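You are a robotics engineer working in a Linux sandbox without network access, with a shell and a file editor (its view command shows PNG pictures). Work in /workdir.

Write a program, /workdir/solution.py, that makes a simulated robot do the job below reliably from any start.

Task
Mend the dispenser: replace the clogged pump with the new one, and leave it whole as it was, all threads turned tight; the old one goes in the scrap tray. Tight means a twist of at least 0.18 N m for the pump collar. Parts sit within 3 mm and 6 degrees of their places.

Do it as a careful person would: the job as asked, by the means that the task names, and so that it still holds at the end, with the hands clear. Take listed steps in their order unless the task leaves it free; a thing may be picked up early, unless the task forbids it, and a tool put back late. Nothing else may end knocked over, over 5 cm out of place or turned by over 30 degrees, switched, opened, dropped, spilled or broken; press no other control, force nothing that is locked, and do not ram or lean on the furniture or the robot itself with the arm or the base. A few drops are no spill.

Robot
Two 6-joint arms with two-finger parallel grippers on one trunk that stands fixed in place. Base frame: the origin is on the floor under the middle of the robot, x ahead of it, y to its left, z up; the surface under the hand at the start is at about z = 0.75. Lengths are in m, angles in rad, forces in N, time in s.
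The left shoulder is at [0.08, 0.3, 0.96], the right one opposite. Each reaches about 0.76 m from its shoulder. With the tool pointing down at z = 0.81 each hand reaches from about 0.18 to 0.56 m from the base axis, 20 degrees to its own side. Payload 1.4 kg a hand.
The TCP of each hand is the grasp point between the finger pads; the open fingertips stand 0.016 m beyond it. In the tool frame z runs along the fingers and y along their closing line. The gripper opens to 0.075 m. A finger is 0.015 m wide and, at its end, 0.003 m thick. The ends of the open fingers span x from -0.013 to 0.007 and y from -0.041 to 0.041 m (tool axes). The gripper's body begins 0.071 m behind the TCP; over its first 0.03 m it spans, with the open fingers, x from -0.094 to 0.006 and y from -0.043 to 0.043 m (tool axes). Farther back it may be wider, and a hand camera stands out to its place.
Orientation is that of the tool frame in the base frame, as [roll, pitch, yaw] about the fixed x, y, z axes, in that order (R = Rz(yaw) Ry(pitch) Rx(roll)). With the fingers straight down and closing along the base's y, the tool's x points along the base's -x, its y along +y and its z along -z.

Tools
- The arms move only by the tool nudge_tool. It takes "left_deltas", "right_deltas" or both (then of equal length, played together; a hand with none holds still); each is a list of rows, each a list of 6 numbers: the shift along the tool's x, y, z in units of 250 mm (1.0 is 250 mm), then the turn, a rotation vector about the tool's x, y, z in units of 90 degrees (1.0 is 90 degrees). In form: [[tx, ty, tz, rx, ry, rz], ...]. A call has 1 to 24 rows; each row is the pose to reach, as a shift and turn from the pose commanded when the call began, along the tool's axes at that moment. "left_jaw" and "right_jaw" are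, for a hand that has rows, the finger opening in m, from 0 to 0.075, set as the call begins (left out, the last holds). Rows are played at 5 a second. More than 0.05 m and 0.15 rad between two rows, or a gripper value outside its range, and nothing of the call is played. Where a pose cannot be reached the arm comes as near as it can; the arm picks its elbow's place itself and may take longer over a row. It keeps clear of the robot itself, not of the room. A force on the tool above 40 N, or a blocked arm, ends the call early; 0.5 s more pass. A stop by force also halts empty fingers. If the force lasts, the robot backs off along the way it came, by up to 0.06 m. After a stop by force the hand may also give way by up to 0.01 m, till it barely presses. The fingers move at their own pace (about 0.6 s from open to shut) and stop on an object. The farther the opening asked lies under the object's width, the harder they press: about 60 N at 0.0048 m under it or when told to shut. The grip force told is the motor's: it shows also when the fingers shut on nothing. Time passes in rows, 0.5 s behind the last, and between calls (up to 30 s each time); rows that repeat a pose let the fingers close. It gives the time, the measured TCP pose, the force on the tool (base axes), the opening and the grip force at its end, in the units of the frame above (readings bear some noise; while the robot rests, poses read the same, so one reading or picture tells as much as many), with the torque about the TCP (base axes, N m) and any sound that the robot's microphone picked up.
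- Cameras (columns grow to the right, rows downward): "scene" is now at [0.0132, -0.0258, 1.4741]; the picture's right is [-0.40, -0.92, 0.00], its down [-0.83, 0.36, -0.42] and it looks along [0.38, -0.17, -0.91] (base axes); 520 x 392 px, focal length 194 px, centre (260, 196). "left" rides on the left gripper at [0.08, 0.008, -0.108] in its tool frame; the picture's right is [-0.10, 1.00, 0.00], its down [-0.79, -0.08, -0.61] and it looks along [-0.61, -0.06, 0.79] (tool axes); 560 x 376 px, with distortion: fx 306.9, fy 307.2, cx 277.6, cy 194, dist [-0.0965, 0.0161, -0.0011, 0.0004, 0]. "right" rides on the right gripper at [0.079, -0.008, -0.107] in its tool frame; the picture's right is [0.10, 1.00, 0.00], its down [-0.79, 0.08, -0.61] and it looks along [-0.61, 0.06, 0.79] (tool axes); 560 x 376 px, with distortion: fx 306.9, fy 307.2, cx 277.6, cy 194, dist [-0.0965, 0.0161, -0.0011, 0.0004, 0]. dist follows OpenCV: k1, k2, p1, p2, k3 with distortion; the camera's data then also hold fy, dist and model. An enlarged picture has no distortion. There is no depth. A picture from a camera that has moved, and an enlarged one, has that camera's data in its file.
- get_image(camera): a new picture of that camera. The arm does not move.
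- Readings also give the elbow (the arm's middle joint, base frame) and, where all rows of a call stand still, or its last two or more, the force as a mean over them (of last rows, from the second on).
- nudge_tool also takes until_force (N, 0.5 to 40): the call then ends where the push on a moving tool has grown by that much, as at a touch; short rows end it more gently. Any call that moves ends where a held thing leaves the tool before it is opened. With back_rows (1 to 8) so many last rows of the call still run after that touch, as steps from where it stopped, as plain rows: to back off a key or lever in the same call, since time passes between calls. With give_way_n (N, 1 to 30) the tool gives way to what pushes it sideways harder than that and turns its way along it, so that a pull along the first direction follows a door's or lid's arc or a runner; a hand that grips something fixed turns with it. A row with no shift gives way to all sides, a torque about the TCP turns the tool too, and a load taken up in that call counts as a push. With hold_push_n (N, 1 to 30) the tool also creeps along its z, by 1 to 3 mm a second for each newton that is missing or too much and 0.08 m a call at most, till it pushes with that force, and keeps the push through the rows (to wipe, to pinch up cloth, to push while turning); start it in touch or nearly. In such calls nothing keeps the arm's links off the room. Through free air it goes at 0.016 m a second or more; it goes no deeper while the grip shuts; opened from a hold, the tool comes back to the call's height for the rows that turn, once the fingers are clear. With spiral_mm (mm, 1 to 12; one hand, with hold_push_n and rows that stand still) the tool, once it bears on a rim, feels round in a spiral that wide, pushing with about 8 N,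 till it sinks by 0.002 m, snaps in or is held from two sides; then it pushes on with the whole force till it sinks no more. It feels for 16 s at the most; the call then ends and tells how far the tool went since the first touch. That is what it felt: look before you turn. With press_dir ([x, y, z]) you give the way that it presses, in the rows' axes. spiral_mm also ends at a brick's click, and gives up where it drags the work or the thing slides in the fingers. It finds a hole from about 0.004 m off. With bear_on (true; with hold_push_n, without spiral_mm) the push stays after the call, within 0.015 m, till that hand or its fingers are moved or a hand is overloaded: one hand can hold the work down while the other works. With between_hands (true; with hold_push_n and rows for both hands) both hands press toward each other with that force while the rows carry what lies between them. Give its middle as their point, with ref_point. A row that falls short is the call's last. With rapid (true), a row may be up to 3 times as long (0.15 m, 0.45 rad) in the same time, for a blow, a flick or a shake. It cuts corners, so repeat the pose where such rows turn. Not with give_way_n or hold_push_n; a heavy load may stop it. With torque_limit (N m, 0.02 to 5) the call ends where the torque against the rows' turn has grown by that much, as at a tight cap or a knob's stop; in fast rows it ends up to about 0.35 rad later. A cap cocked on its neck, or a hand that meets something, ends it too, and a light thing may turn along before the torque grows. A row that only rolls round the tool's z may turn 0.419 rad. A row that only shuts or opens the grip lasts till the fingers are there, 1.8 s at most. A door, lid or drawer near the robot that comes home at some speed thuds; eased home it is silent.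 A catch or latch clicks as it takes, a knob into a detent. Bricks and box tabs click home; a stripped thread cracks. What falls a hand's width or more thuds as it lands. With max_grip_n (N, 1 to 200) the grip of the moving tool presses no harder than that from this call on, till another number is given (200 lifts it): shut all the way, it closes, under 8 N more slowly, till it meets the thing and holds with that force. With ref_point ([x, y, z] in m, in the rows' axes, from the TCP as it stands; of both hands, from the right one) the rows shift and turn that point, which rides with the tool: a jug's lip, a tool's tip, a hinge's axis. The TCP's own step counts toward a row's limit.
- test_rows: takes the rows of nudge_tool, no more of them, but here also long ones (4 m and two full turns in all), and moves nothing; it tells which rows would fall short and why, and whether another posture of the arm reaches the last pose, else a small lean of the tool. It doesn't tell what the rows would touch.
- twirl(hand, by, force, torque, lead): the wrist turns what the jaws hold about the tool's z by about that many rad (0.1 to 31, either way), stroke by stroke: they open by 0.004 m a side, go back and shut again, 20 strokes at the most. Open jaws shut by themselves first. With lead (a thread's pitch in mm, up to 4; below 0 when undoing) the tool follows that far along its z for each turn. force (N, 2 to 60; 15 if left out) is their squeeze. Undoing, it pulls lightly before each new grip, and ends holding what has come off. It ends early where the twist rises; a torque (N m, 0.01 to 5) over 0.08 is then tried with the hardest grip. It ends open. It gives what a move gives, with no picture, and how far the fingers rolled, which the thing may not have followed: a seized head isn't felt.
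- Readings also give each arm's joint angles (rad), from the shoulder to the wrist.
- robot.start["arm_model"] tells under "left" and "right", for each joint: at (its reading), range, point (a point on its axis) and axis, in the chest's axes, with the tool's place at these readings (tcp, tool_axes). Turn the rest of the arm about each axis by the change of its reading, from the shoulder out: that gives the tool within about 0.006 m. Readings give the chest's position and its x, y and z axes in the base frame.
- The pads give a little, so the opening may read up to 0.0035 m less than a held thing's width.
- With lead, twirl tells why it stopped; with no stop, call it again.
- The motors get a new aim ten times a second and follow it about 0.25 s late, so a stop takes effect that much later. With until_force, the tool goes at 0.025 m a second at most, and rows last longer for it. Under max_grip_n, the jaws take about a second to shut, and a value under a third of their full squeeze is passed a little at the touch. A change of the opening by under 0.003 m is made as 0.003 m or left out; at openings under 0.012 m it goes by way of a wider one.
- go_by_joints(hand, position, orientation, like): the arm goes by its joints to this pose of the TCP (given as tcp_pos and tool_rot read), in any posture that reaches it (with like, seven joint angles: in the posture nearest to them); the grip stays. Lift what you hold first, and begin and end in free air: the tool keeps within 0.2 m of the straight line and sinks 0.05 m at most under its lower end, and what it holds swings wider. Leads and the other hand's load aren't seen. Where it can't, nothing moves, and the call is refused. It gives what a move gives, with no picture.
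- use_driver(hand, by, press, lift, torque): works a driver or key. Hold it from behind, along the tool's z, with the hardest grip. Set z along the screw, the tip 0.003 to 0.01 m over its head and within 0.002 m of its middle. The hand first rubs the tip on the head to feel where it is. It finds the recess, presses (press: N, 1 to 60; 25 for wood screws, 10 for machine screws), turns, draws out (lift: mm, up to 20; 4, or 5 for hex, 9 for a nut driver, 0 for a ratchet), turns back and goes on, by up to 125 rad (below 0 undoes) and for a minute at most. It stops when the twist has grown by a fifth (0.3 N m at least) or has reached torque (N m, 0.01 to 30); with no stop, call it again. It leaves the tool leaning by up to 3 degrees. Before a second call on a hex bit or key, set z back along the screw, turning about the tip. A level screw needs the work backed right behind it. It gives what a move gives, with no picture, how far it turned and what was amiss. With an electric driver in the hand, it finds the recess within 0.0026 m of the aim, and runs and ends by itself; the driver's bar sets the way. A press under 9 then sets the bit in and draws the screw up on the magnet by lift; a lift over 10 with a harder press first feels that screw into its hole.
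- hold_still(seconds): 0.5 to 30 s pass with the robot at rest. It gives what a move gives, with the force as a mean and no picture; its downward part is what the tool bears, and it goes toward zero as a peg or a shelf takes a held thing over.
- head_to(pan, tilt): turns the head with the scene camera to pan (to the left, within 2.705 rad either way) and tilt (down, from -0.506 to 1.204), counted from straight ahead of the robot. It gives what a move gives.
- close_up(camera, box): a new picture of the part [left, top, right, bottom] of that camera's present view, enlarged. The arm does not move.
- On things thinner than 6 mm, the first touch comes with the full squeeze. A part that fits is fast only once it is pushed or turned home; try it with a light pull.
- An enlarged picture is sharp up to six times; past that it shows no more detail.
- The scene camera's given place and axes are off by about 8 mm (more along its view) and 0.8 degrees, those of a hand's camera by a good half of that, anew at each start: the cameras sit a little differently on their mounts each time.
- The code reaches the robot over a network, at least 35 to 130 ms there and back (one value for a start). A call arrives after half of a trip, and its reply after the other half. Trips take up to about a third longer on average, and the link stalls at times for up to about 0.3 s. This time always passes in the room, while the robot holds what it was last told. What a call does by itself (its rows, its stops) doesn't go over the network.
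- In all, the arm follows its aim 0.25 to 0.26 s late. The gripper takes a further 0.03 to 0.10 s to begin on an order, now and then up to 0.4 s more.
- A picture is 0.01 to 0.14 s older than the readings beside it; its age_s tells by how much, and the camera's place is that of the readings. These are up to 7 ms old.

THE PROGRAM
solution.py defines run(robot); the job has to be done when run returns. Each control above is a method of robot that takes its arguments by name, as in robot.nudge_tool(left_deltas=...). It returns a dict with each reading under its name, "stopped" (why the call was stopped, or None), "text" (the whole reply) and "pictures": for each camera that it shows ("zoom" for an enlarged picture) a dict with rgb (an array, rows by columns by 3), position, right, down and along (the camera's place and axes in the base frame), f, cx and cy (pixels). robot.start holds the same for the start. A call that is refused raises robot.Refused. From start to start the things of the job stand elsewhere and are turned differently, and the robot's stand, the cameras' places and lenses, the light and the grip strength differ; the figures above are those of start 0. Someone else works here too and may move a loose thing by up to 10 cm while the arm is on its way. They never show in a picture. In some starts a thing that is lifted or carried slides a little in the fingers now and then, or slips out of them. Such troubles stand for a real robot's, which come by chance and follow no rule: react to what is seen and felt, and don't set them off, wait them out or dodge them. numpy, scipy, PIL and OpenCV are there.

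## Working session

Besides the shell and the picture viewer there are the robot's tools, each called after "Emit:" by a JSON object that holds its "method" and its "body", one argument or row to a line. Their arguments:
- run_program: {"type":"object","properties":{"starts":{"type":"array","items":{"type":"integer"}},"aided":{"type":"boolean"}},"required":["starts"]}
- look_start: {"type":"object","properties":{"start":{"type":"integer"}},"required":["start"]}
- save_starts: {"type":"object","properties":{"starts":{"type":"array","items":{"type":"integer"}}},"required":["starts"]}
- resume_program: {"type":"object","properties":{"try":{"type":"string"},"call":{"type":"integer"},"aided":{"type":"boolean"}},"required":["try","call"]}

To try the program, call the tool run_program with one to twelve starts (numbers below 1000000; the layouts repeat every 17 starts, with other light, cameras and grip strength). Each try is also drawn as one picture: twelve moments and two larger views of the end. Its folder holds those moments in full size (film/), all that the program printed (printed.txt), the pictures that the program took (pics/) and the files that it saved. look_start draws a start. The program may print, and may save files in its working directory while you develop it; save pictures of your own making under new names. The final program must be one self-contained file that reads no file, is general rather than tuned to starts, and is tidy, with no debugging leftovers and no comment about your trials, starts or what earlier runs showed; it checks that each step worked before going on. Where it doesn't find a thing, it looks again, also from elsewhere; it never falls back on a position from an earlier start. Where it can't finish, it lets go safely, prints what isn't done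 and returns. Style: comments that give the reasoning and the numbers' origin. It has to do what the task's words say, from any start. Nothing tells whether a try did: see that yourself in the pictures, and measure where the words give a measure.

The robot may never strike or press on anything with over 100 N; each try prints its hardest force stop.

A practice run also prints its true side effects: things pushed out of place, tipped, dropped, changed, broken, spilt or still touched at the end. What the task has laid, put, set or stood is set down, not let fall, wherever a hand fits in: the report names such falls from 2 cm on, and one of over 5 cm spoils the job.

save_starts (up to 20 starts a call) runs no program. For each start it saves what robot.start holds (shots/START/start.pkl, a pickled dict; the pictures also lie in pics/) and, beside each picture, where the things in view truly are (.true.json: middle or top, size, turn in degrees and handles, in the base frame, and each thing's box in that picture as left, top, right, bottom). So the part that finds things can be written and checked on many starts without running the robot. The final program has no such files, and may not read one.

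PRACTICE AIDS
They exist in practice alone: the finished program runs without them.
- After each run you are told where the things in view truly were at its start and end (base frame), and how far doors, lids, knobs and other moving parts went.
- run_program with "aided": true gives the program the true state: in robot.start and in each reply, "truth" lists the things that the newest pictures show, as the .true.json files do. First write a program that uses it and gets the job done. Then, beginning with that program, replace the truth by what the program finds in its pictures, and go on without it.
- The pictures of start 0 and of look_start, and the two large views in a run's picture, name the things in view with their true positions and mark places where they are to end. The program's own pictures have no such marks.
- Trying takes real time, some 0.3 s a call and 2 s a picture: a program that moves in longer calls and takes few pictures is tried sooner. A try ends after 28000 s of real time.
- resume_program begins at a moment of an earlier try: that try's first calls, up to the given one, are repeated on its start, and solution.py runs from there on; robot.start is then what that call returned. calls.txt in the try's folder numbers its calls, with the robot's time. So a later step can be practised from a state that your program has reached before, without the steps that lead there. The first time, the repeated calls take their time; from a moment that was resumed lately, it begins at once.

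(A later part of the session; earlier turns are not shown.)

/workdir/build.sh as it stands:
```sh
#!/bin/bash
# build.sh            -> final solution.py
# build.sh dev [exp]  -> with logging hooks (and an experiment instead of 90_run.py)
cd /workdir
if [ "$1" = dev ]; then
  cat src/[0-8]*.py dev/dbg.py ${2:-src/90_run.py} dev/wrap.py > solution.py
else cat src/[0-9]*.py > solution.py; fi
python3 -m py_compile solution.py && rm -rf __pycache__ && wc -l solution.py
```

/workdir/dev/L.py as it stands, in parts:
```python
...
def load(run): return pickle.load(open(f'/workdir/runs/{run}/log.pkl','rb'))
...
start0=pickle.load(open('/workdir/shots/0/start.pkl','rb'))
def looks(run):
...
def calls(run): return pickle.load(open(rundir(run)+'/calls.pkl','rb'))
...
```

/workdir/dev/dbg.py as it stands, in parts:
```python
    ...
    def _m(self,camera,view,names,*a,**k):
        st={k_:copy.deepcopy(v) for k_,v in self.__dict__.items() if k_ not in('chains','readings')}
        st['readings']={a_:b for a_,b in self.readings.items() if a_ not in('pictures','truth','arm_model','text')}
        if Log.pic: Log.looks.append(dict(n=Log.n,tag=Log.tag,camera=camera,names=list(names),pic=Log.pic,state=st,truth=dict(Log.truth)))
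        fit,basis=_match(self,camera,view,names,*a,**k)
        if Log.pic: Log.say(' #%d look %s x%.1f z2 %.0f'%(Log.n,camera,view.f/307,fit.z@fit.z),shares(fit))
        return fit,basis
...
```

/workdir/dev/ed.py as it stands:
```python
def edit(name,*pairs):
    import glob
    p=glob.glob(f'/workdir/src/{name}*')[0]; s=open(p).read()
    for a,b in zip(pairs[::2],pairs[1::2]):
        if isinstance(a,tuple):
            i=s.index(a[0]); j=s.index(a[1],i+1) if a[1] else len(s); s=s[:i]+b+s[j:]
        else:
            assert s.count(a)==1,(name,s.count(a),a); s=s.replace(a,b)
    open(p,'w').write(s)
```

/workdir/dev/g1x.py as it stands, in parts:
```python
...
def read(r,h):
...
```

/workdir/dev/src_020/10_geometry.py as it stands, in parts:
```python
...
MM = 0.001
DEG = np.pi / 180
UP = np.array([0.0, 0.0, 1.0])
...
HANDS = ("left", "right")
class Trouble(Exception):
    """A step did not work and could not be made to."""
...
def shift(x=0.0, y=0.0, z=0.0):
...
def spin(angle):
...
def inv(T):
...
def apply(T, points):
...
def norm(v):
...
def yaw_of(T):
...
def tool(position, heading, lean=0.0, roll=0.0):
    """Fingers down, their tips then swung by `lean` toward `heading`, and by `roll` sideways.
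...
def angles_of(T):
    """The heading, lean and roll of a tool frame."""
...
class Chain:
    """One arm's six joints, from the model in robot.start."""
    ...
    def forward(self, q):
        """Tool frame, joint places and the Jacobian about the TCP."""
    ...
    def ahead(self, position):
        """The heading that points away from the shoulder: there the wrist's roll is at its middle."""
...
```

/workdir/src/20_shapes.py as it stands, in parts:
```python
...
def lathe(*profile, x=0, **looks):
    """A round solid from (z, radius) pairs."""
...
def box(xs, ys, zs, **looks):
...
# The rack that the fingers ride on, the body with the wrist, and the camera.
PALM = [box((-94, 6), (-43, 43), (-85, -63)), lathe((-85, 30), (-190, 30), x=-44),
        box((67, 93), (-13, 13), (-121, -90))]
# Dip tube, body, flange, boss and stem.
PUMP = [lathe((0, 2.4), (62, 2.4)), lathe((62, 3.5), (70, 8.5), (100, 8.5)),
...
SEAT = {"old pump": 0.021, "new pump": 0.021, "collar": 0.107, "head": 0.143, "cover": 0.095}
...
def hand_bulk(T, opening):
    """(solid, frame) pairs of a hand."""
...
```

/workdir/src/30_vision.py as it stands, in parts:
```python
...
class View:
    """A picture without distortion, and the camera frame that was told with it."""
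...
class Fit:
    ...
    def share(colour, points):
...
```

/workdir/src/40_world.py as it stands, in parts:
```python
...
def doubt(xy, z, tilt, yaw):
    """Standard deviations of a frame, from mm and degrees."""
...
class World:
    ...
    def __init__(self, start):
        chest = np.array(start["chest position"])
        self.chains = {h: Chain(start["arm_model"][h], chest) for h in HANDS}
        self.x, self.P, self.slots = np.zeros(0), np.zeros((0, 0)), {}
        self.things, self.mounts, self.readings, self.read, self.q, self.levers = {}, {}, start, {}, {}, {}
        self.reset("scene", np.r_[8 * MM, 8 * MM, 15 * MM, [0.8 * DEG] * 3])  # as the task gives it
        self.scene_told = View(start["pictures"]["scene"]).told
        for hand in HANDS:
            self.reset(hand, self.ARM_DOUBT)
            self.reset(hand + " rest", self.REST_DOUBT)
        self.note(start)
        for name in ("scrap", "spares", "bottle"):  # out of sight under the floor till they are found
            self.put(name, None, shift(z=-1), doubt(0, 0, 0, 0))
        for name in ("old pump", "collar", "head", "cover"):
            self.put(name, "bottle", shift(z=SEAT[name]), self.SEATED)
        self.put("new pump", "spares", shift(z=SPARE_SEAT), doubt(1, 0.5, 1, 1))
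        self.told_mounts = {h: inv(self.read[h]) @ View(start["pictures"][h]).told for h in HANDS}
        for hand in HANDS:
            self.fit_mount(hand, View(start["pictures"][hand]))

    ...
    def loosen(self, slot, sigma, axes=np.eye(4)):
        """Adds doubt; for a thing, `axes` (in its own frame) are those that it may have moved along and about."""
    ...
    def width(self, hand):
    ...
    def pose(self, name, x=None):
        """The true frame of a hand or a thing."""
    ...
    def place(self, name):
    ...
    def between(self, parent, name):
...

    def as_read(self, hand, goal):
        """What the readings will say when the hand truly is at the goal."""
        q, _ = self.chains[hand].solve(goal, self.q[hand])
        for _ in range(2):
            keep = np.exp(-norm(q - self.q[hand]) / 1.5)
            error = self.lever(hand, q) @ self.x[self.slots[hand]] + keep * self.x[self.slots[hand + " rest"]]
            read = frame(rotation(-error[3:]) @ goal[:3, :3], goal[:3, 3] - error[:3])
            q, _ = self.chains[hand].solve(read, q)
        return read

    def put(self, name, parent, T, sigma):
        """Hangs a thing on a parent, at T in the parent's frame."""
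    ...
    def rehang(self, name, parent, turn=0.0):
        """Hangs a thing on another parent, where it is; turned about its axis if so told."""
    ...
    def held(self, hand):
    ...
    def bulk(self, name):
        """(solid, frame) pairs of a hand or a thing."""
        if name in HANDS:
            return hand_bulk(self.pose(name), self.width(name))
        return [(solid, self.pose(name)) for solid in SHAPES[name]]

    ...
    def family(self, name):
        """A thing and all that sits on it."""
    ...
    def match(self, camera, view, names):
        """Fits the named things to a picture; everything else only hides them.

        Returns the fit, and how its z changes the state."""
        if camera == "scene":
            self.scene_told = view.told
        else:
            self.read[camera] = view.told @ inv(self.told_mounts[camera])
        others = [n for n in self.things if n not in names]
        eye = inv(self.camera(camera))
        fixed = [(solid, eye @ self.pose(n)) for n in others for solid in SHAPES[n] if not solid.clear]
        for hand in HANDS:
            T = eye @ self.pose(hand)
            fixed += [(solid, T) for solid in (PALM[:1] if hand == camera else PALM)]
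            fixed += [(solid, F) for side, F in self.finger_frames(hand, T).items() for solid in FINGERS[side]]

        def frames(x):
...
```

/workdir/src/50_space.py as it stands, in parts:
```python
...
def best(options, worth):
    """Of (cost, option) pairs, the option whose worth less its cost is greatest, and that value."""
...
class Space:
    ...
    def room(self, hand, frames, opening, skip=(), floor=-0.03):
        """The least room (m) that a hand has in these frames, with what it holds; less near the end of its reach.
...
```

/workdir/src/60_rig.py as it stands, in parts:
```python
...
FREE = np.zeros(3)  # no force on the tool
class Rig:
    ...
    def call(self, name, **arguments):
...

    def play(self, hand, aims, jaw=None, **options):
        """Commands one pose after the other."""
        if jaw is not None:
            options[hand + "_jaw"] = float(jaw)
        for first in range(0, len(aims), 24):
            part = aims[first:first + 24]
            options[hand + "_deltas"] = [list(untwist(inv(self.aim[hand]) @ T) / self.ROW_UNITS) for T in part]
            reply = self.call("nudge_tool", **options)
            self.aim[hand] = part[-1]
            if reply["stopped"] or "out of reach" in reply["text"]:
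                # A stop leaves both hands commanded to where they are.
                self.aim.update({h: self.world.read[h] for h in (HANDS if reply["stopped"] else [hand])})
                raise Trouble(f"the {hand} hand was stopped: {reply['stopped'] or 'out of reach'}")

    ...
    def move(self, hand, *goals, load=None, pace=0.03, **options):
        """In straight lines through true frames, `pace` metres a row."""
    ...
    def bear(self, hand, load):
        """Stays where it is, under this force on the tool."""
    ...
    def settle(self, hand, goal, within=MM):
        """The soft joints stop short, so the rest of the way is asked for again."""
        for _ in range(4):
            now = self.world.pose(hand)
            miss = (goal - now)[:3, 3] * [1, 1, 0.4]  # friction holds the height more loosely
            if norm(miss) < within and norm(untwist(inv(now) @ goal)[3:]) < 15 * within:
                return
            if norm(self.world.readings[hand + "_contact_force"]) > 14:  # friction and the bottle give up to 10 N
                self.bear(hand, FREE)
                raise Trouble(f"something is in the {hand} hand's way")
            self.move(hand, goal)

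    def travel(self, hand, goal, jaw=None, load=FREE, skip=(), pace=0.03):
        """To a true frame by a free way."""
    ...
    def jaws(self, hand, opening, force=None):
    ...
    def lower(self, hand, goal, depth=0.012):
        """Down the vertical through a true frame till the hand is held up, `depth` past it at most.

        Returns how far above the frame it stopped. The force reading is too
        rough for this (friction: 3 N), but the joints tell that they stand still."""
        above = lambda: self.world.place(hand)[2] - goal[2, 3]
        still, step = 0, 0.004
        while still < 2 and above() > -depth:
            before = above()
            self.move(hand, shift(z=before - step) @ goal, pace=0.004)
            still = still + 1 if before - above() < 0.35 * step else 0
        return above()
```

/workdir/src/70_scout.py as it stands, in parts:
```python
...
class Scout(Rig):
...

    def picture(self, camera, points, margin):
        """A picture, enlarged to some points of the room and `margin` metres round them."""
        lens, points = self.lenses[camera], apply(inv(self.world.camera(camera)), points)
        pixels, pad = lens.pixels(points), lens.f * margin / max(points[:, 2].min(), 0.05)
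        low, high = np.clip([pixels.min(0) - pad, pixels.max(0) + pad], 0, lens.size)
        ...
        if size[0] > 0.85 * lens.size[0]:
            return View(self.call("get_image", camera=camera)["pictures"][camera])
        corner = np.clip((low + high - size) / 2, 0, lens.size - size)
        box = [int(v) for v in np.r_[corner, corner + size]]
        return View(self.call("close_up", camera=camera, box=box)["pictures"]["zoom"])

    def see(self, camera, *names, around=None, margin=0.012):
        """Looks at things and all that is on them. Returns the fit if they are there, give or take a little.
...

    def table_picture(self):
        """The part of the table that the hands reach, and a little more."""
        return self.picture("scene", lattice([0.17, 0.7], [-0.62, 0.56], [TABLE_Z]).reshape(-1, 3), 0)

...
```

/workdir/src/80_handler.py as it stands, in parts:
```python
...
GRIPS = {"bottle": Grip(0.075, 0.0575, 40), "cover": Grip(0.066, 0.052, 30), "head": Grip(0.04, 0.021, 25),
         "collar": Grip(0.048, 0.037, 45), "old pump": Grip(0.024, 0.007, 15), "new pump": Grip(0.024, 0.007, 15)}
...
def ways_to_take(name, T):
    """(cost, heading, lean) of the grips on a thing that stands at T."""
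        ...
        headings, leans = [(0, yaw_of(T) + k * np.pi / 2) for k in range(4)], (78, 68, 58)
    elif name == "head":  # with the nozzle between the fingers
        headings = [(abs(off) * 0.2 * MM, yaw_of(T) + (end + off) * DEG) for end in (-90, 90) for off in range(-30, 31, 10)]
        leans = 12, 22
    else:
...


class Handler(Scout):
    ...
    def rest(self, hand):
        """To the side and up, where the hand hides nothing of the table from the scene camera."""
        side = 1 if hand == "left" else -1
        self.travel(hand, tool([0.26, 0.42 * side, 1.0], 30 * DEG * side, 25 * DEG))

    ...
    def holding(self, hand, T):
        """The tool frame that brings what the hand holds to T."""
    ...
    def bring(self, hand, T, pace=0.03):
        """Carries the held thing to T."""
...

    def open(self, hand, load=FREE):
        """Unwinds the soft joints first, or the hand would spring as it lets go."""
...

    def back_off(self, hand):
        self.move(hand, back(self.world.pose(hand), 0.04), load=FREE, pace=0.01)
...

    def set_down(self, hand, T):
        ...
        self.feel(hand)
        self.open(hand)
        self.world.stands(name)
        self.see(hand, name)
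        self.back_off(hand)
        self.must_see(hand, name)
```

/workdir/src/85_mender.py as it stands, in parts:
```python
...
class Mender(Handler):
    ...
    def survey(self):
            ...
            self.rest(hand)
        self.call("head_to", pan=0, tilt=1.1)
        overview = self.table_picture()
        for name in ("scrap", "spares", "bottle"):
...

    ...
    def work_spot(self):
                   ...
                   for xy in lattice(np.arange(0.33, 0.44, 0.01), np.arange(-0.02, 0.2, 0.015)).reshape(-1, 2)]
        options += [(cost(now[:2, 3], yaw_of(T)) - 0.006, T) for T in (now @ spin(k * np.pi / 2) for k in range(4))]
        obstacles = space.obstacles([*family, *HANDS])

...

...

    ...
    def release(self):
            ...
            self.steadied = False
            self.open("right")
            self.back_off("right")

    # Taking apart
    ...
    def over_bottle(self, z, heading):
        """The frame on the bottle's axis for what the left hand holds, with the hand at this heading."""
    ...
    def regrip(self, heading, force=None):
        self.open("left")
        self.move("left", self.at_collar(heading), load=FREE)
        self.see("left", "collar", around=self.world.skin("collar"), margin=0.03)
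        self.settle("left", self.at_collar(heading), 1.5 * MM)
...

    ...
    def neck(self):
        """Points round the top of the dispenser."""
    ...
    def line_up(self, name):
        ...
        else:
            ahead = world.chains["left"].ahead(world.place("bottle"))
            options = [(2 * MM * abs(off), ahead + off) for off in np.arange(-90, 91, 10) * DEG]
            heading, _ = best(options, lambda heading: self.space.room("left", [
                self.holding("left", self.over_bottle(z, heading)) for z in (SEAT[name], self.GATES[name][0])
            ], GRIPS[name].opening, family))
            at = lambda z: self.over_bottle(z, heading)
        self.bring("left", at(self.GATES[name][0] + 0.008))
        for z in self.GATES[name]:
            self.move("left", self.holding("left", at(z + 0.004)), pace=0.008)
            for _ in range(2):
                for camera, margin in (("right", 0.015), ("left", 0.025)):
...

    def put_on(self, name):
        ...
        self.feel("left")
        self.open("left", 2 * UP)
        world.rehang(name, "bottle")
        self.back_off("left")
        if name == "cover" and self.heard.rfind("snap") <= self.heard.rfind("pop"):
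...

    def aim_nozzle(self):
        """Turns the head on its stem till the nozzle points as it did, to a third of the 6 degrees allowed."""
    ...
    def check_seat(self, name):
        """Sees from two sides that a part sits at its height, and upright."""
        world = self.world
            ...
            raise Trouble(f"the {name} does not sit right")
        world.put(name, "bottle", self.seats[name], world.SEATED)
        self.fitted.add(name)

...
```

View /workdir/m.png

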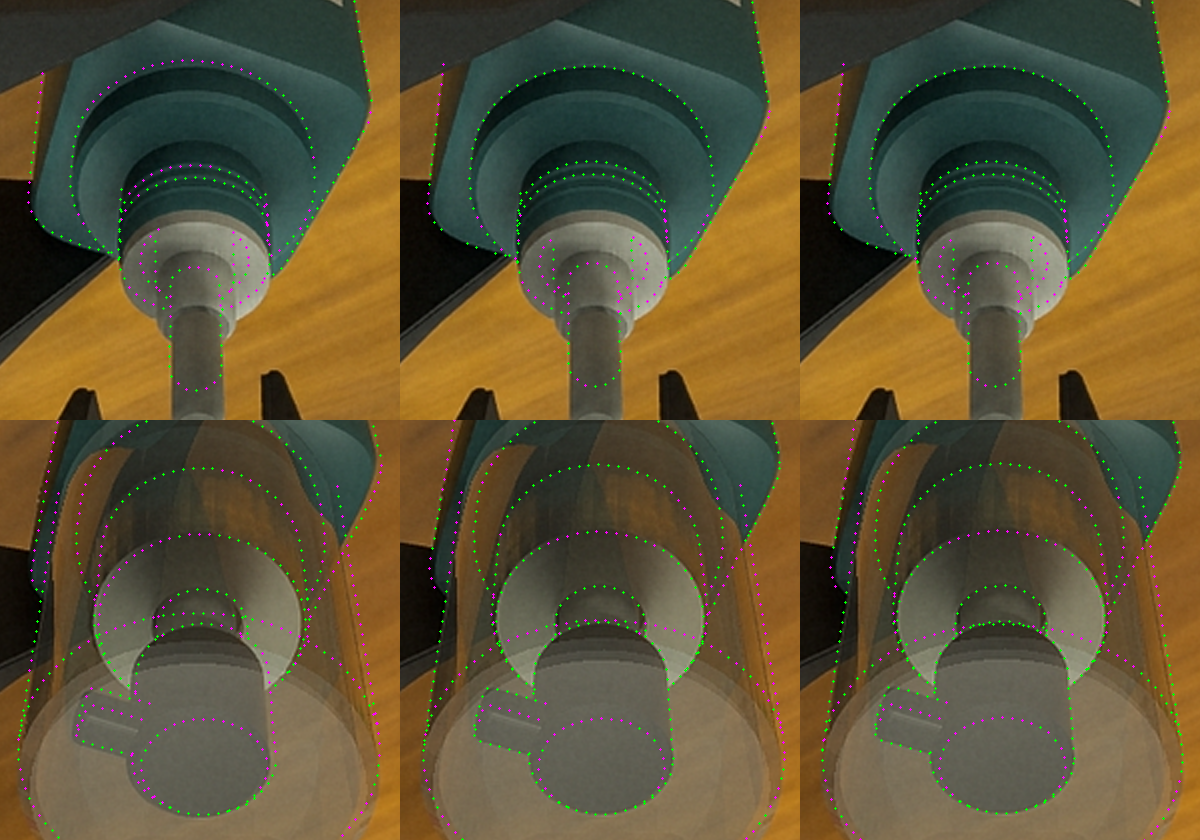

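```bash
cd /workdir/dev; python3 - <<'E'
from L import *
# sign of the roll joint: wrist frame from the tool frame
ch=Chain(start0['arm_model']['right'],np.array(start0['chest position']))
for q6 in (0,.8):
    q=ch.zero.copy(); q[5]=q6; T,P,J=ch.forward(q); W=T@shift(x=-.0437)@spin(-q6); print(apply(inv(W),P[3:]).round(3).tolist())
E
python3 - <<'E'
from ed import edit
edit('20',
'''# Dip tube,''','''# The wrist's two motors, about the axis that the hand rolls on.
WRIST = [box((-82, 30), (-35, 35), (-200, -130)), box((-45, 35), (-60, 60), (-265, -200))]
ROLL_AXIS = shift(x=-0.044)
# Dip tube,''',
"lathe((-85, 30), (-190, 30), x=-44),","lathe((-85, 30), (-140, 30), x=-44),")
edit('40',
'''            return hand_bulk(self.pose(name), self.width(name))
''','''            wrist = self.pose(name) @ ROLL_AXIS @ spin(-self.q[name][-1])
            return hand_bulk(self.pose(name), self.width(name)) + [(solid, wrist) for solid in WRIST]
''',
'''        self.scene_told = View(start["pictures"]["scene"]).told
''','''        self.scene_told = np.eye(4)
''',
('''        if camera == "scene":
            self.scene_told = view.told''','        others = '),'',
'''    def as_read(''','''    def note_view(self, camera, view):
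        """Takes in the camera frame that came with a picture; it has more digits than the readings."""
        if camera == "scene":
            self.scene_told = view.told
        else:
            self.read[camera] = view.told @ inv(self.told_mounts[camera])
        return view

    def as_read(''')
edit('60',
('        Returns how far above',None),'''        Returns how far above the frame it stopped. Friction both stalls the joints for a
        while and reads as up to 3 N, so it takes a stall and a push together."""
        above = lambda: self.world.place(hand)[2] - goal[2, 3]
        still, step = 0, 0.004
        while above() > -depth and still < (2 if self.force(hand)[2] > 3 else 12):
            before = above()
            self.move(hand, shift(z=before - step) @ goal, pace=0.004)
            still = still + 1 if before - above() < 0.35 * step else 0
        return above()
''',
'norm(self.world.readings[hand + "_contact_force"])','norm(self.force(hand))',
'''    def play(self,''','''    def force(self, hand):
        return np.array(self.world.readings[hand + "_contact_force"])

    def play(self,''')
edit('70',
('    def picture(','        lens, points'),'''    def whole_picture(self, camera):
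        return self.world.note_view(camera, View(self.call("get_image", camera=camera)["pictures"][camera]))

    def picture(self, camera, points, margin):
        """A picture, enlarged to some points of the room and `margin` metres round them."""
''',
'''            return View(self.call("get_image", camera=camera)["pictures"][camera])
''','''            return self.whole_picture(camera)
''',
'''        return View(self.call("close_up", camera=camera, box=box)["pictures"]["zoom"])''',
'''        return self.world.note_view(camera, View(self.call("close_up", camera=camera, box=box)["pictures"]["zoom"]))''',
'''    def table_picture(self):
        """The part of the table that the hands reach, and a little more."""
''','''    def table_picture(self, pan=0.0):
        """The part of the table that the hands reach, and a little more."""
        self.call("head_to", pan=pan, tilt=1.1)
        self.whole_picture("scene")  # for where the camera is now
''')
edit('80',
('        headings = [(abs(off) * 0.2','    else:'),'''        # Toward the camera it stands clear of them; the other way it has room only within 15 degrees.
        headings = [(abs(off) * 0.15 * MM, yaw_of(T) + (end + off) * DEG)
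                    for end, offs in ((90, range(-36, 37, 12)), (-90, (-12, 0, 12))) for off in offs]
        leans = 12, 22, 0
''',
'''        self.travel(hand, tool([0.26,''','''        if self.fingers_at[hand] and not self.world.held(hand):
            raise Trouble(f"the {hand} hand is not clear of the {self.fingers_at[hand]}")
        self.travel(hand, tool([0.26,''',
('    def open(','    def back_off('),'''    def open(self, hand, onto=None, load=FREE):
        """Unwinds the soft joints first, or the hand would spring as it lets go. onto: what gets the held thing."""
        with suppress(Trouble):
            self.bear(hand, load)
        if self.world.held(hand):
            self.world.rehang(self.world.held(hand), onto)
        self.jaws(hand, GRIPS[self.fingers_at[hand]].opening)
        self.world.loosen(hand + " rest", doubt(1, 1, 0.4, 0.4))

''')
edit('85',
'''        self.call("head_to", pan=0, tilt=1.1)
''','',
'''                    self.open(hand)
                    self.back_off(hand)
''','''                    self.open(hand)
                    self.back_off(hand)
                self.rest(hand)
''',
'''        options += [(cost(now[:2, 3], yaw_of(T)) - 0.006, T) for''','''        stay = 0.006 if self.home is None else 0.02  # what it is worth not to carry it, and not to carry it again
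        options += [(cost(now[:2, 3], yaw_of(T)) - stay, T) for''',
'''        self.open("right")
        world.rehang("old pump", "scrap")
''','''        self.open("right", "scrap")
''',
('''        if name == "head":
            at = lambda''','        self.bring("left", at('),'''        ahead = world.chains["left"].ahead(world.place("bottle"))
        # The head goes on with its nozzle as it was if there is room for that; else it is turned afterwards.
        liked = angles_of(self.holding("left", world.pose("bottle") @ self.seats[name]))[0] if name == "head" else ahead
        options = [(abs(off) * (0.015 if name == "head" else 0.002), liked + off) for off in np.arange(-180, 180, 10) * DEG]
        heading, _ = best(options, lambda heading: self.space.room("left", [
            self.holding("left", self.over_bottle(z, heading)) for z in (SEAT[name], self.GATES[name][0])
        ], GRIPS[name].opening, family))
        turn = yaw_of(inv(world.pose("bottle")) @ self.over_bottle(0, heading))
        at = lambda z: world.pose("bottle") @ shift(z=z) @ spin(turn) if name == "head" else self.over_bottle(z, heading)
''',
'''        self.open("left", 2 * UP)
        world.rehang(name, "bottle")
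''','''        self.open("left", "bottle", 2 * UP)
        if above() < 0:  # it can't be lower than its seat: the fingers have slid down on it
            world.put(name, "bottle", shift(z=z) @ spin(yaw_of(world.between("bottle", name))), world.SEATED)
''',
'''                self.open("left")
                world.rehang("head", "bottle")
''','''                self.open("left", "bottle")
''',
('        """Sees from two sides that','        world.put(name, "bottle", self.seats[name], world.SEATED)'),'''        """Sees from two sides that a part sits on its seat rather than above it, and upright."""
        world, heights, scores = self.world, np.arange(4) * 3 * MM, 0
        seat = shift(z=SEAT[name]) @ spin(yaw_of(world.between("bottle", name)))
        for camera in HANDS:
            self.see(camera, "bottle", around=self.neck())
            view, fits = self.picture(camera, self.neck(), 0.012), []
            for z in heights:
                world.put(name, "bottle", shift(z=z) @ seat, doubt(0.3, 0.5, 0.7, 1))
                fits.append(world.match(camera, view, world.family("bottle"))[0])
            scores = scores + np.array([[max(fit.score, 0), fit.share[name]] for fit in fits])
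            world.put(name, "bottle", shift(z=heights[scores[:, 0].argmax()]) @ seat, doubt(0.5, 1, 1.5, 1))
        if scores[:, 0].argmax() > 0 or scores[0, 1] < 2 * self.SEEN:
            raise Trouble(f"the {name} does not sit right")
''')
E
sed -i "s/        if Log.pic: Log.looks/        if Log.pic and sum(e['n']==Log.n for e in Log.looks[-8:])<6: Log.looks/" dbg.py; cd ..; ./build.sh dev; sed -n '/def match/,/others =/p' src/40_world.py
```

```text
[[-0.0, 0.002, -0.24], [-0.04, 0.0, -0.166], [-0.0, 0.0, -0.131]]
[[-0.0, 0.001, -0.24], [-0.04, -0.0, -0.166], [-0.0, -0.0, -0.131]]
1923 solution.py
    def match(self, camera, view, names):
        """Fits the named things to a picture; everything else only hides them.

        Returns the fit, and how its z changes the state."""
        others = [n for n in self.things if n not in names]
```

```bash
cd /workdir/dev; python3 - <<'E'
from ed import edit
edit('80','if self.fingers_at[hand] and not self.world.held(hand):','if self.fingers_at[hand] and self.world.held(hand) in (None, "bottle"):')
E
cd ..; ./build.sh dev
cat > dev/jump.py <<'E'
# jump.py RUN : moves of things that no hand is near, and in-hand slides (truth)
import sys,pickle,glob,numpy as np
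for d in sorted(glob.glob(f'/workdir/runs/{sys.argv[1]}*')):
    C=pickle.load(open(d+'/calls.pkl','rb')); last={}; near={}
    for i,(name,kw,r) in enumerate(C):
        if 'left_tcp_pos' in r:
            for k,(n,c) in last.items(): near[k]=min([near[k]]+[np.linalg.norm(np.array(r[h+'_tcp_pos'])-c) for h in('left','right') if r[h+'_grip_force']>8])
        for t in r.get('truth') or []:
            c=np.array(t.get('centre',[0,0,0])); k=t['name']
            if k in last and np.linalg.norm(c-last[k][1])>.006 and near[k]>.13: print(d.split('/')[-1],k,'calls',last[k][0],i+1,last[k][1],'->',c,'tilt',t.get('tilt'))
            if k not in last or name in('get_image','close_up') or np.linalg.norm(c-last[k][1])>.001: last[k]=i+1,c; near[k]=9
E
python3 dev/jump.py 02 | head
```

```text
1923 solution.py
020_start0 hand wash dispenser calls 30 31 [ 0.382 -0.127  0.826] -> [0.362 0.081 0.826] tilt 2
020_start0 pump head calls 30 31 [ 0.379 -0.13   0.919] -> [0.359 0.077 0.919] tilt 2
020_start0 pump collar calls 30 31 [ 0.382 -0.127  0.883] -> [0.363 0.08  0.883] tilt 2
020_start0 dust cover calls 30 31 [ 0.382 -0.127  0.899] -> [0.363 0.079 0.9  ] tilt 2
020_start0 clogged pump calls 30 31 [ 0.382 -0.127  0.854] -> [0.362 0.08  0.854] tilt 2
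020_start0 dust cover calls 75 76 [0.368 0.081 0.965] -> [0.368 0.309 0.806] tilt 0
020_start0 clogged pump calls 246 247 [0.365 0.081 0.84 ] -> [0.364 0.08  0.945] tilt 1
020_start0 clogged pump calls 248 249 [0.364 0.08  0.945] -> [ 0.341 -0.35   0.849] tilt 83
020_start0 new pump calls 317 318 [0.422 0.196 0.912] -> [0.365 0.079 0.959] tilt 0
020_start0 pump collar calls 375 376 [0.257 0.203 0.778] -> [0.363 0.08  0.938] tilt 1Exception ignored on flushing sys.stdout:
BrokenPipeError: [Errno 32] Broken pipe
```

Emit:
{"method": "run_program", "body": {
  "starts": [34,35,37,38,39,41,42,43],
  "aided": true
}}

```text
start 34: the program ran to its end; ended at 894 s after 688 calls; force stops 0; side effects: none; picture: runs/022_start34/film.png
truly, at the start (base frame, m): hand wash dispenser middle [0.384, -0.127, 0.81], turned -57.0 degrees; new pump middle [0.422, 0.195, 0.826], turned -82.0 degrees; pump head middle [0.38, -0.129, 0.904], turned -57.0 degrees; pump collar middle [0.384, -0.127, 0.867], turned -57.0 degrees; dust cover middle [0.384, -0.127, 0.884], turned -57.0 degrees; disp scrap top [0.345, -0.354, 0.754], turned -127.0 degrees; scrap tray middle [0.345, -0.354, 0.759], turned -127.0 degrees; green spares tray middle [0.422, 0.195, 0.793], turned -82.0 degrees; crumpled wet wipe middle [0.594, -0.326, 0.762], its own corners [[0.528, -0.287, 0.778], [0.56, -0.363, 0.753], [0.63, -0.38, 0.77], [0.619, -0.283, 0.753]], 54% lying open; pack of wet wipes middle [0.64, -0.442, 0.759]; plastic basket middle [0.673, -0.393, 0.788], turned -90.0 degrees; folded wet wipe middle [0.708, -0.32, 0.755], its own corners [[0.675, -0.282, 0.753], [0.674, -0.282, 0.753], [0.675, -0.283, 0.754], [0.676, -0.282, 0.754]], 27% lying open; leaflet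 middle [0.634, -0.027, 0.883], turned -85.0 degrees
truly, at the end (base frame, m): hand wash dispenser middle [0.377, -0.127, 0.81], turned -58.0 degrees; new pump middle [0.378, -0.127, 0.839], turned 170.0 degrees; pump head middle [0.374, -0.129, 0.904], turned -56.0 degrees; pump collar middle [0.377, -0.127, 0.867], turned -77.0 degrees; dust cover middle [0.377, -0.127, 0.884], turned -90.0 degrees; clogged pump middle [0.327, -0.346, 0.764], turned -31.0 degrees; disp scrap top [0.345, -0.354, 0.754], turned -127.0 degrees; scrap tray middle [0.345, -0.354, 0.759], turned -127.0 degrees; green spares tray middle [0.421, 0.195, 0.793], turned -82.0 degrees; crumpled wet wipe middle [0.594, -0.326, 0.762], its own corners [[0.528, -0.287, 0.778], [0.56, -0.363, 0.753], [0.63, -0.38, 0.77], [0.619, -0.283, 0.753]], 54% lying open
there is no room to take the bottle; looking again

start 35: the program ran to its end; ended at 781 s after 608 calls; force stops 0; side effects: none; picture: runs/022_start35/film.png
truly, at the start (base frame, m): hand wash dispenser middle [0.407, 0.029, 0.81], turned -51.0 degrees; new pump middle [0.49, 0.33, 0.826], turned -56.0 degrees; pump head middle [0.404, 0.027, 0.904], turned -51.0 degrees; pump collar middle [0.407, 0.029, 0.867], turned -51.0 degrees; dust cover middle [0.407, 0.029, 0.884], turned -51.0 degrees; disp scrap top [0.433, -0.36, 0.754], turned -69.0 degrees; scrap tray middle [0.433, -0.36, 0.759], turned -69.0 degrees; green spares tray middle [0.49, 0.33, 0.793], turned -56.0 degrees; crumpled wet wipe middle [0.694, -0.226, 0.762], its own corners [[0.628, -0.187, 0.778], [0.66, -0.263, 0.753], [0.73, -0.28, 0.77], [0.719, -0.183, 0.753]], 54% lying open; fresh wet wipe middle [0.74, -0.341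, 0.76], its own corners [[0.664, -0.322, 0.76], [0.665, -0.36, 0.76], [0.815, -0.36, 0.76], [0.814, -0.322, 0.76]], 65% lying open; pack of wet wipes middle [0.74, -0.342, 0.759]; plastic basket middle [0.773, -0.293, 0.788], turned -90.0 degrees; leaflet middle [0.75, 0.085, 0.883], turned -85.0 degrees; folded wet wipe middle [0.808, -0.22, 0.755], its own corners [[0.775, -0.182, 0.753], [0.774, -0.182, 0.753], [0.775, -0.183, 0.754], [0.776, -0.182, 0.754]], 27% lying open; dish cloth middle [0.643, -0.642, 0.751], its own corners [[0.548, -0.543, 0.751], [0.543, -0.731, 0.751], [0.731, -0.738, 0.751], [0.737, -0.55, 0.751]], 100% lying open
truly, at the end (base frame, m): hand wash dispenser middle [0.362, 0.145, 0.81], turned -53.0 degrees; new pump middle [0.362, 0.146, 0.839], turned -78.0 degrees; pump head middle [0.349, 0.28, 0.761], turned -57.0 degrees; pump collar middle [0.395, 0.234, 0.76], turned -25.0 degrees; dust cover middle [0.354, 0.407, 0.789], turned -38.0 degrees; clogged pump middle [0.434, -0.358, 0.764], turned -178.0 degrees; disp scrap top [0.432, -0.36, 0.754], turned -69.0 degrees; scrap tray middle [0.432, -0.36, 0.759], turned -69.0 degrees; green spares tray middle [0.489, 0.33, 0.793], turned -56.0 degrees
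truly, parts that move: spray bottle trigger turns from 0 (shut) to 20 (open) degrees: -0 at the start, -0 to -0 on the way, -0 at the end
the new pump does not sit right; looking again
the new pump does not sit right; looking again
the new pump does not sit right; looking again
the new pump does not sit right; looking again

start 37: the program ran to its end; ended at 813 s after 659 calls; force stops 0; side effects: none; picture: runs/022_start37/film.png
truly, at the start (base frame, m): hand wash dispenser middle [0.434, -0.132, 0.81], turned -73.0 degrees; new pump middle [0.547, 0.206, 0.826], turned -64.0 degrees; pump head middle [0.43, -0.133, 0.904], turned -73.0 degrees; pump collar middle [0.434, -0.132, 0.867], turned -73.0 degrees; dust cover middle [0.434, -0.132, 0.884], turned -73.0 degrees; clogged pump middle [0.434, -0.132, 0.839], turned -73.0 degrees; disp scrap top [0.478, -0.396, 0.754], turned -74.0 degrees; scrap tray middle [0.478, -0.396, 0.759], turned -74.0 degrees; green spares tray middle [0.547, 0.206, 0.793], turned -64.0 degrees; crumpled wet wipe middle [0.694, -0.326, 0.762], its own corners [[0.628, -0.287, 0.778], [0.66, -0.363, 0.753], [0.73, -0.38, 0.77], [0.719, -0.283, 0.753]], 54% lying open; pack of wet wipes middle [0.74, -0.442, 0.759]; plastic basket middle [0.773, -0.393, 0.788], turned -90.0 degrees; folded wet wipe middle [0.808, -0.32, 0.755], its own corners [[0.775, -0.282, 0.753], [0.774, -0.282, 0.753], [0.775, -0.283, 0.754], [0.776, -0.282, 0.754]], 27% lying open; leaflet middle [0.754, 0.03, 0.883], turned -93.0 degrees
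truly, at the end (base frame, m): hand wash dispenser middle [0.438, -0.137, 0.81], turned -75.0 degrees; new pump middle [0.439, -0.137, 0.839], turned -99.0 degrees; pump head middle [0.435, -0.138, 0.904], turned -75.0 degrees; pump collar middle [0.438, -0.137, 0.867], turned -74.0 degrees; dust cover middle [0.438, -0.137, 0.884], turned -107.0 degrees; clogged pump middle [0.477, -0.399, 0.764], turned -3.0 degrees; disp scrap top [0.478, -0.397, 0.754], turned -74.0 degrees; scrap tray middle [0.478, -0.397, 0.759], turned -74.0 degrees; green spares tray middle [0.546, 0.205, 0.793], turned -64.0 degrees

start 38: the program ran to its end; ended at 825 s after 653 calls; force stops 0; side effects: none; picture: runs/022_start38/film.png
truly, at the start (base frame, m): hand wash dispenser middle [0.5, 0.136, 0.81], turned -47.0 degrees; pump head middle [0.496, 0.133, 0.904], turned -47.0 degrees; pump collar middle [0.5, 0.136, 0.867], turned -47.0 degrees; dust cover middle [0.5, 0.136, 0.884], turned -47.0 degrees; clogged pump middle [0.5, 0.136, 0.839], turned -47.0 degrees; disp scrap top [0.452, -0.176, 0.754], turned -101.0 degrees; green spares tray middle [0.508, 0.401, 0.793], turned -125.0 degrees; scrap tray middle [0.452, -0.176, 0.759], turned -101.0 degrees; leaflet middle [0.724, 0.231, 0.883], turned -88.0 degrees; crumpled wet wipe middle [0.694, -0.176, 0.762], its own corners [[0.628, -0.137, 0.778], [0.66, -0.213, 0.753], [0.73, -0.23, 0.77], [0.719, -0.133, 0.753]], 54% lying open; fresh wet wipe middle [0.74, -0.291, 0.76], its own corners [[0.664, -0.272, 0.76], [0.665, -0.31, 0.76], [0.815, -0.31, 0.76], [0.814, -0.272, 0.76]], 65% lying open; pack of wet wipes middle [0.74, -0.292, 0.759]; plastic basket middle [0.773, -0.243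, 0.788], turned -90.0 degrees; dish cloth middle [0.643, -0.592, 0.751], its own corners [[0.548, -0.493, 0.751], [0.543, -0.681, 0.751], [0.731, -0.688, 0.751], [0.737, -0.5, 0.751]], 100% lying open
truly, at the end (base frame, m): hand wash dispenser middle [0.512, 0.13, 0.81], turned -48.0 degrees; new pump middle [0.512, 0.13, 0.839], turned -160.0 degrees; pump head middle [0.509, 0.127, 0.904], turned -48.0 degrees; pump collar middle [0.512, 0.13, 0.867], turned -68.0 degrees; dust cover middle [0.512, 0.13, 0.884], turned -65.0 degrees; clogged pump middle [0.451, -0.176, 0.764], turned 1.0 degrees; disp scrap top [0.452, -0.176, 0.754], turned -101.0 degrees; green spares tray middle [0.508, 0.401, 0.793], turned -125.0 degrees; scrap tray middle [0.452, -0.176, 0.759], turned -101.0 degrees
truly, parts that move: foot talc flip lid turns from 0 (shut) to 150 (open) degrees: -0 at the start, -0 to -0 on the way, -0 at the end

start 39: the program ran to its end; ended at 815 s after 665 calls; force stops 0; side effects: none; picture: runs/022_start39/film.png
truly, at the start (base frame, m): hand wash dispenser middle [0.435, 0.193, 0.81], turned -123.0 degrees; new pump middle [0.483, 0.355, 0.826], turned -76.0 degrees; pump head middle [0.432, 0.195, 0.904], turned -123.0 degrees; pump collar middle [0.435, 0.193, 0.867], turned -123.0 degrees; dust cover middle [0.435, 0.193, 0.884], turned -123.0 degrees; clogged pump middle [0.435, 0.193, 0.839], turned -123.0 degrees; disp scrap top [0.457, -0.265, 0.754], turned -91.0 degrees; green spares tray middle [0.483, 0.354, 0.793], turned -76.0 degrees; scrap tray middle [0.457, -0.265, 0.759], turned -91.0 degrees; crumpled wet wipe middle [0.644, -0.226, 0.762], its own corners [[0.578, -0.187, 0.778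], [0.61, -0.263, 0.753], [0.68, -0.28, 0.77], [0.669, -0.183, 0.753]], 54% lying open; fresh wet wipe middle [0.69, -0.341, 0.76], its own corners [[0.614, -0.322, 0.76], [0.615, -0.36, 0.76], [0.765, -0.36, 0.76], [0.764, -0.322, 0.76]], 65% lying open; pack of wet wipes middle [0.69, -0.342, 0.759]; leaflet middle [0.693, 0.123, 0.883], turned -87.0 degrees; plastic basket middle [0.723, -0.293, 0.788], turned -90.0 degrees; folded wet wipe middle [0.758, -0.22, 0.755], its own corners [[0.725, -0.182, 0.753], [0.724, -0.182, 0.753], [0.725, -0.183, 0.754], [0.726, -0.182, 0.754]], 27% lying open; dish cloth middle [0.593, -0.642, 0.751], its own corners [[0.498, -0.543, 0.751], [0.493, -0.731, 0.751], [0.681, -0.738, 0.751], [0.687, -0.55, 0.751]], 100% lying open
truly, at the end (base frame, m): hand wash dispenser middle [0.434, 0.192, 0.81], turned -123.0 degrees; new pump middle [0.433, 0.192, 0.839], turned -81.0 degrees; pump head middle [0.43, 0.194, 0.904], turned -125.0 degrees; pump collar middle [0.434, 0.192, 0.867], turned -132.0 degrees; dust cover middle [0.434, 0.192, 0.884], turned -149.0 degrees; clogged pump middle [0.451, -0.265, 0.764], turned -172.0 degrees; disp scrap top [0.457, -0.265, 0.754], turned -91.0 degrees; green spares tray middle [0.483, 0.355, 0.793], turned -76.0 degrees; scrap tray middle [0.457, -0.265, 0.759], turned -91.0 degrees

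start 41: the program ran to its end; ended at 814 s after 615 calls; force stops 0; side effects: none; picture: runs/022_start41/film.png
truly, at the start (base frame, m): hand wash dispenser middle [0.3, 0.167, 0.81], turned -66.0 degrees; new pump middle [0.397, 0.393, 0.826], turned -59.0 degrees; pump head middle [0.296, 0.165, 0.904], turned -66.0 degrees; pump collar middle [0.3, 0.167, 0.867], turned -66.0 degrees; dust cover middle [0.3, 0.167, 0.884], turned -66.0 degrees; disp scrap top [0.347, -0.179, 0.754], turned -85.0 degrees; green spares tray middle [0.397, 0.393, 0.793], turned -59.0 degrees; scrap tray middle [0.347, -0.179, 0.759], turned -85.0 degrees; leaflet middle [0.648, 0.222, 0.883], turned -92.0 degrees; crumpled wet wipe middle [0.594, -0.176, 0.762], its own corners [[0.528, -0.137, 0.778], [0.56, -0.213, 0.753], [0.63, -0.23, 0.77], [0.619, -0.133, 0.753]], 54% lying open; fresh wet wipe middle [0.64, -0.291, 0.76], its own corners [[0.564, -0.272, 0.76], [0.565, -0.31, 0.76], [0.715, -0.31, 0.76], [0.714, -0.272, 0.76]], 65% lying open; pack of wet wipes middle [0.64, -0.292, 0.759]; plastic basket middle [0.673, -0.243, 0.788], turned -90.0 degrees; dish cloth middle [0.543, -0.592, 0.751], its own corners [[0.448, -0.493, 0.751], [0.443, -0.681, 0.751], [0.631, -0.688, 0.751], [0.637, -0.5, 0.751]], 100% lying open; folded wet wipe middle [0.708, -0.17, 0.755], its own corners [[0.675, -0.132, 0.753], [0.674, -0.132, 0.753], [0.675, -0.133, 0.754], [0.676, -0.132, 0.754]], 27% lying open; elbow rub bottle middle [0.801, 0.171, 0.815], turned -94.0 degrees
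truly, at the end (base frame, m): hand wash dispenser middle [0.368, 0.145, 0.81], turned -144.0 degrees; new pump middle [0.369, 0.146, 0.839], turned -98.0 degrees; pump head middle [0.355, 0.28, 0.761], turned -95.0 degrees; pump collar middle [0.418, 0.283, 0.76], turned -152.0 degrees; dust cover middle [0.286, 0.446, 0.789], turned -110.0 degrees; clogged pump middle [0.347, -0.183, 0.764], turned -166.0 degrees; disp scrap top [0.347, -0.179, 0.754], turned -85.0 degrees; green spares tray middle [0.395, 0.394, 0.793], turned -59.0 degrees; scrap tray middle [0.347, -0.179, 0.759], turned -85.0 degrees; dish cloth middle [0.543, -0.592, 0.751], its own corners [[0.448, -0.493, 0.751], [0.443, -0.681, 0.751], [0.631, -0.688, 0.751], [0.637, -0.5, 0.751]], 100% lying open
the new pump does not sit right; looking again
the new pump does not sit right; looking again
the new pump does not sit right; looking again
the new pump does not sit right; looking again

start 42: the program ran to its end; ended at 867 s after 689 calls; force stops 0; side effects: none; picture: runs/022_start42/film.png
truly, at the start (base frame, m): hand wash dispenser middle [0.341, -0.074, 0.81], turned -81.0 degrees; new pump middle [0.409, 0.167, 0.826], turned -57.0 degrees; pump head middle [0.337, -0.074, 0.904], turned -81.0 degrees; pump collar middle [0.341, -0.074, 0.867], turned -81.0 degrees; dust cover middle [0.341, -0.074, 0.884], turned -81.0 degrees; disp scrap top [0.332, -0.357, 0.754], turned -88.0 degrees; scrap tray middle [0.332, -0.357, 0.759], turned -88.0 degrees; green spares tray middle [0.409, 0.167, 0.793], turned -57.0 degrees; crumpled wet wipe middle [0.594, -0.326, 0.762], its own corners [[0.528, -0.287, 0.778], [0.56, -0.363, 0.753], [0.63, -0.38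, 0.77], [0.619, -0.283, 0.753]], 54% lying open; pack of wet wipes middle [0.64, -0.442, 0.759]; plastic basket middle [0.673, -0.393, 0.788], turned -90.0 degrees; leaflet middle [0.643, 0.093, 0.883], turned -84.0 degrees; folded wet wipe middle [0.708, -0.32, 0.755], its own corners [[0.675, -0.282, 0.753], [0.674, -0.282, 0.753], [0.675, -0.283, 0.754], [0.676, -0.282, 0.754]], 27% lying open
truly, at the end (base frame, m): hand wash dispenser middle [0.345, -0.066, 0.81], turned -81.0 degrees; new pump middle [0.345, -0.066, 0.839], turned -98.0 degrees; pump head middle [0.341, -0.067, 0.904], turned -81.0 degrees; pump collar middle [0.345, -0.066, 0.867], turned -47.0 degrees; dust cover middle [0.345, -0.066, 0.884], turned -138.0 degrees; clogged pump middle [0.331, -0.355, 0.764], turned -180.0 degrees; disp scrap top [0.332, -0.356, 0.754], turned -88.0 degrees; scrap tray middle [0.332, -0.356, 0.759], turned -88.0 degrees; green spares tray middle [0.411, 0.166, 0.793], turned -57.0 degrees; crumpled wet wipe middle [0.594, -0.326, 0.762], its own corners [[0.528, -0.287, 0.778], [0.56, -0.363, 0.753], [0.63, -0.38, 0.77], [0.619, -0.283, 0.753]], 54% lying open; fresh wet wipe middle [0.64, -0.441, 0.76], its own corners [[0.564, -0.422, 0.76], [0.565, -0.46, 0.76], [0.715, -0.46, 0.76], [0.714, -0.422, 0.76]], 65% lying open; pack of wet wipes middle [0.64, -0.442, 0.759]

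start 43: the program ran to its end; ended at 858 s after 686 calls; force stops 0; side effects: none; picture: runs/022_start43/film.png
truly, at the start (base frame, m): hand wash dispenser middle [0.505, 0.114, 0.81], turned -49.0 degrees; new pump middle [0.553, 0.345, 0.826], turned -94.0 degrees; pump head middle [0.502, 0.112, 0.904], turned -49.0 degrees; pump collar middle [0.505, 0.114, 0.867], turned -49.0 degrees; dust cover middle [0.505, 0.114, 0.884], turned -49.0 degrees; clogged pump middle [0.505, 0.114, 0.839], turned -49.0 degrees; disp scrap top [0.493, -0.332, 0.754], turned -81.0 degrees; scrap tray middle [0.493, -0.332, 0.759], turned -81.0 degrees; green spares tray middle [0.553, 0.345, 0.793], turned -94.0 degrees; leaflet middle [0.762, 0.21, 0.883], turned -89.0 degrees; crumpled wet wipe middle [0.744, -0.226, 0.762], its own corners [[0.678, -0.187, 0.778], [0.71, -0.263, 0.753], [0.78, -0.28, 0.77], [0.769, -0.183, 0.753]], 54% lying open; fresh wet wipe middle [0.79, -0.341, 0.76], its own corners [[0.714, -0.322, 0.76], [0.715, -0.36, 0.76], [0.865, -0.36, 0.76], [0.864, -0.322, 0.76]], 65% lying open; pack of wet wipes middle [0.79, -0.342, 0.759]; plastic basket middle [0.823, -0.293, 0.788], turned -90.0 degrees
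truly, at the end (base frame, m): hand wash dispenser middle [0.502, 0.118, 0.81], turned -47.0 degrees; new pump middle [0.502, 0.117, 0.839], turned -122.0 degrees; pump head middle [0.499, 0.114, 0.904], turned -47.0 degrees; pump collar middle [0.502, 0.118, 0.867], turned -39.0 degrees; dust cover middle [0.502, 0.118, 0.884], turned -64.0 degrees; clogged pump middle [0.491, -0.334, 0.764], turned -10.0 degrees; disp scrap top [0.493, -0.332, 0.754], turned -81.0 degrees; scrap tray middle [0.493, -0.332, 0.759], turned -81.0 degrees; green spares tray middle [0.552, 0.345, 0.793], turned -94.0 degrees
```

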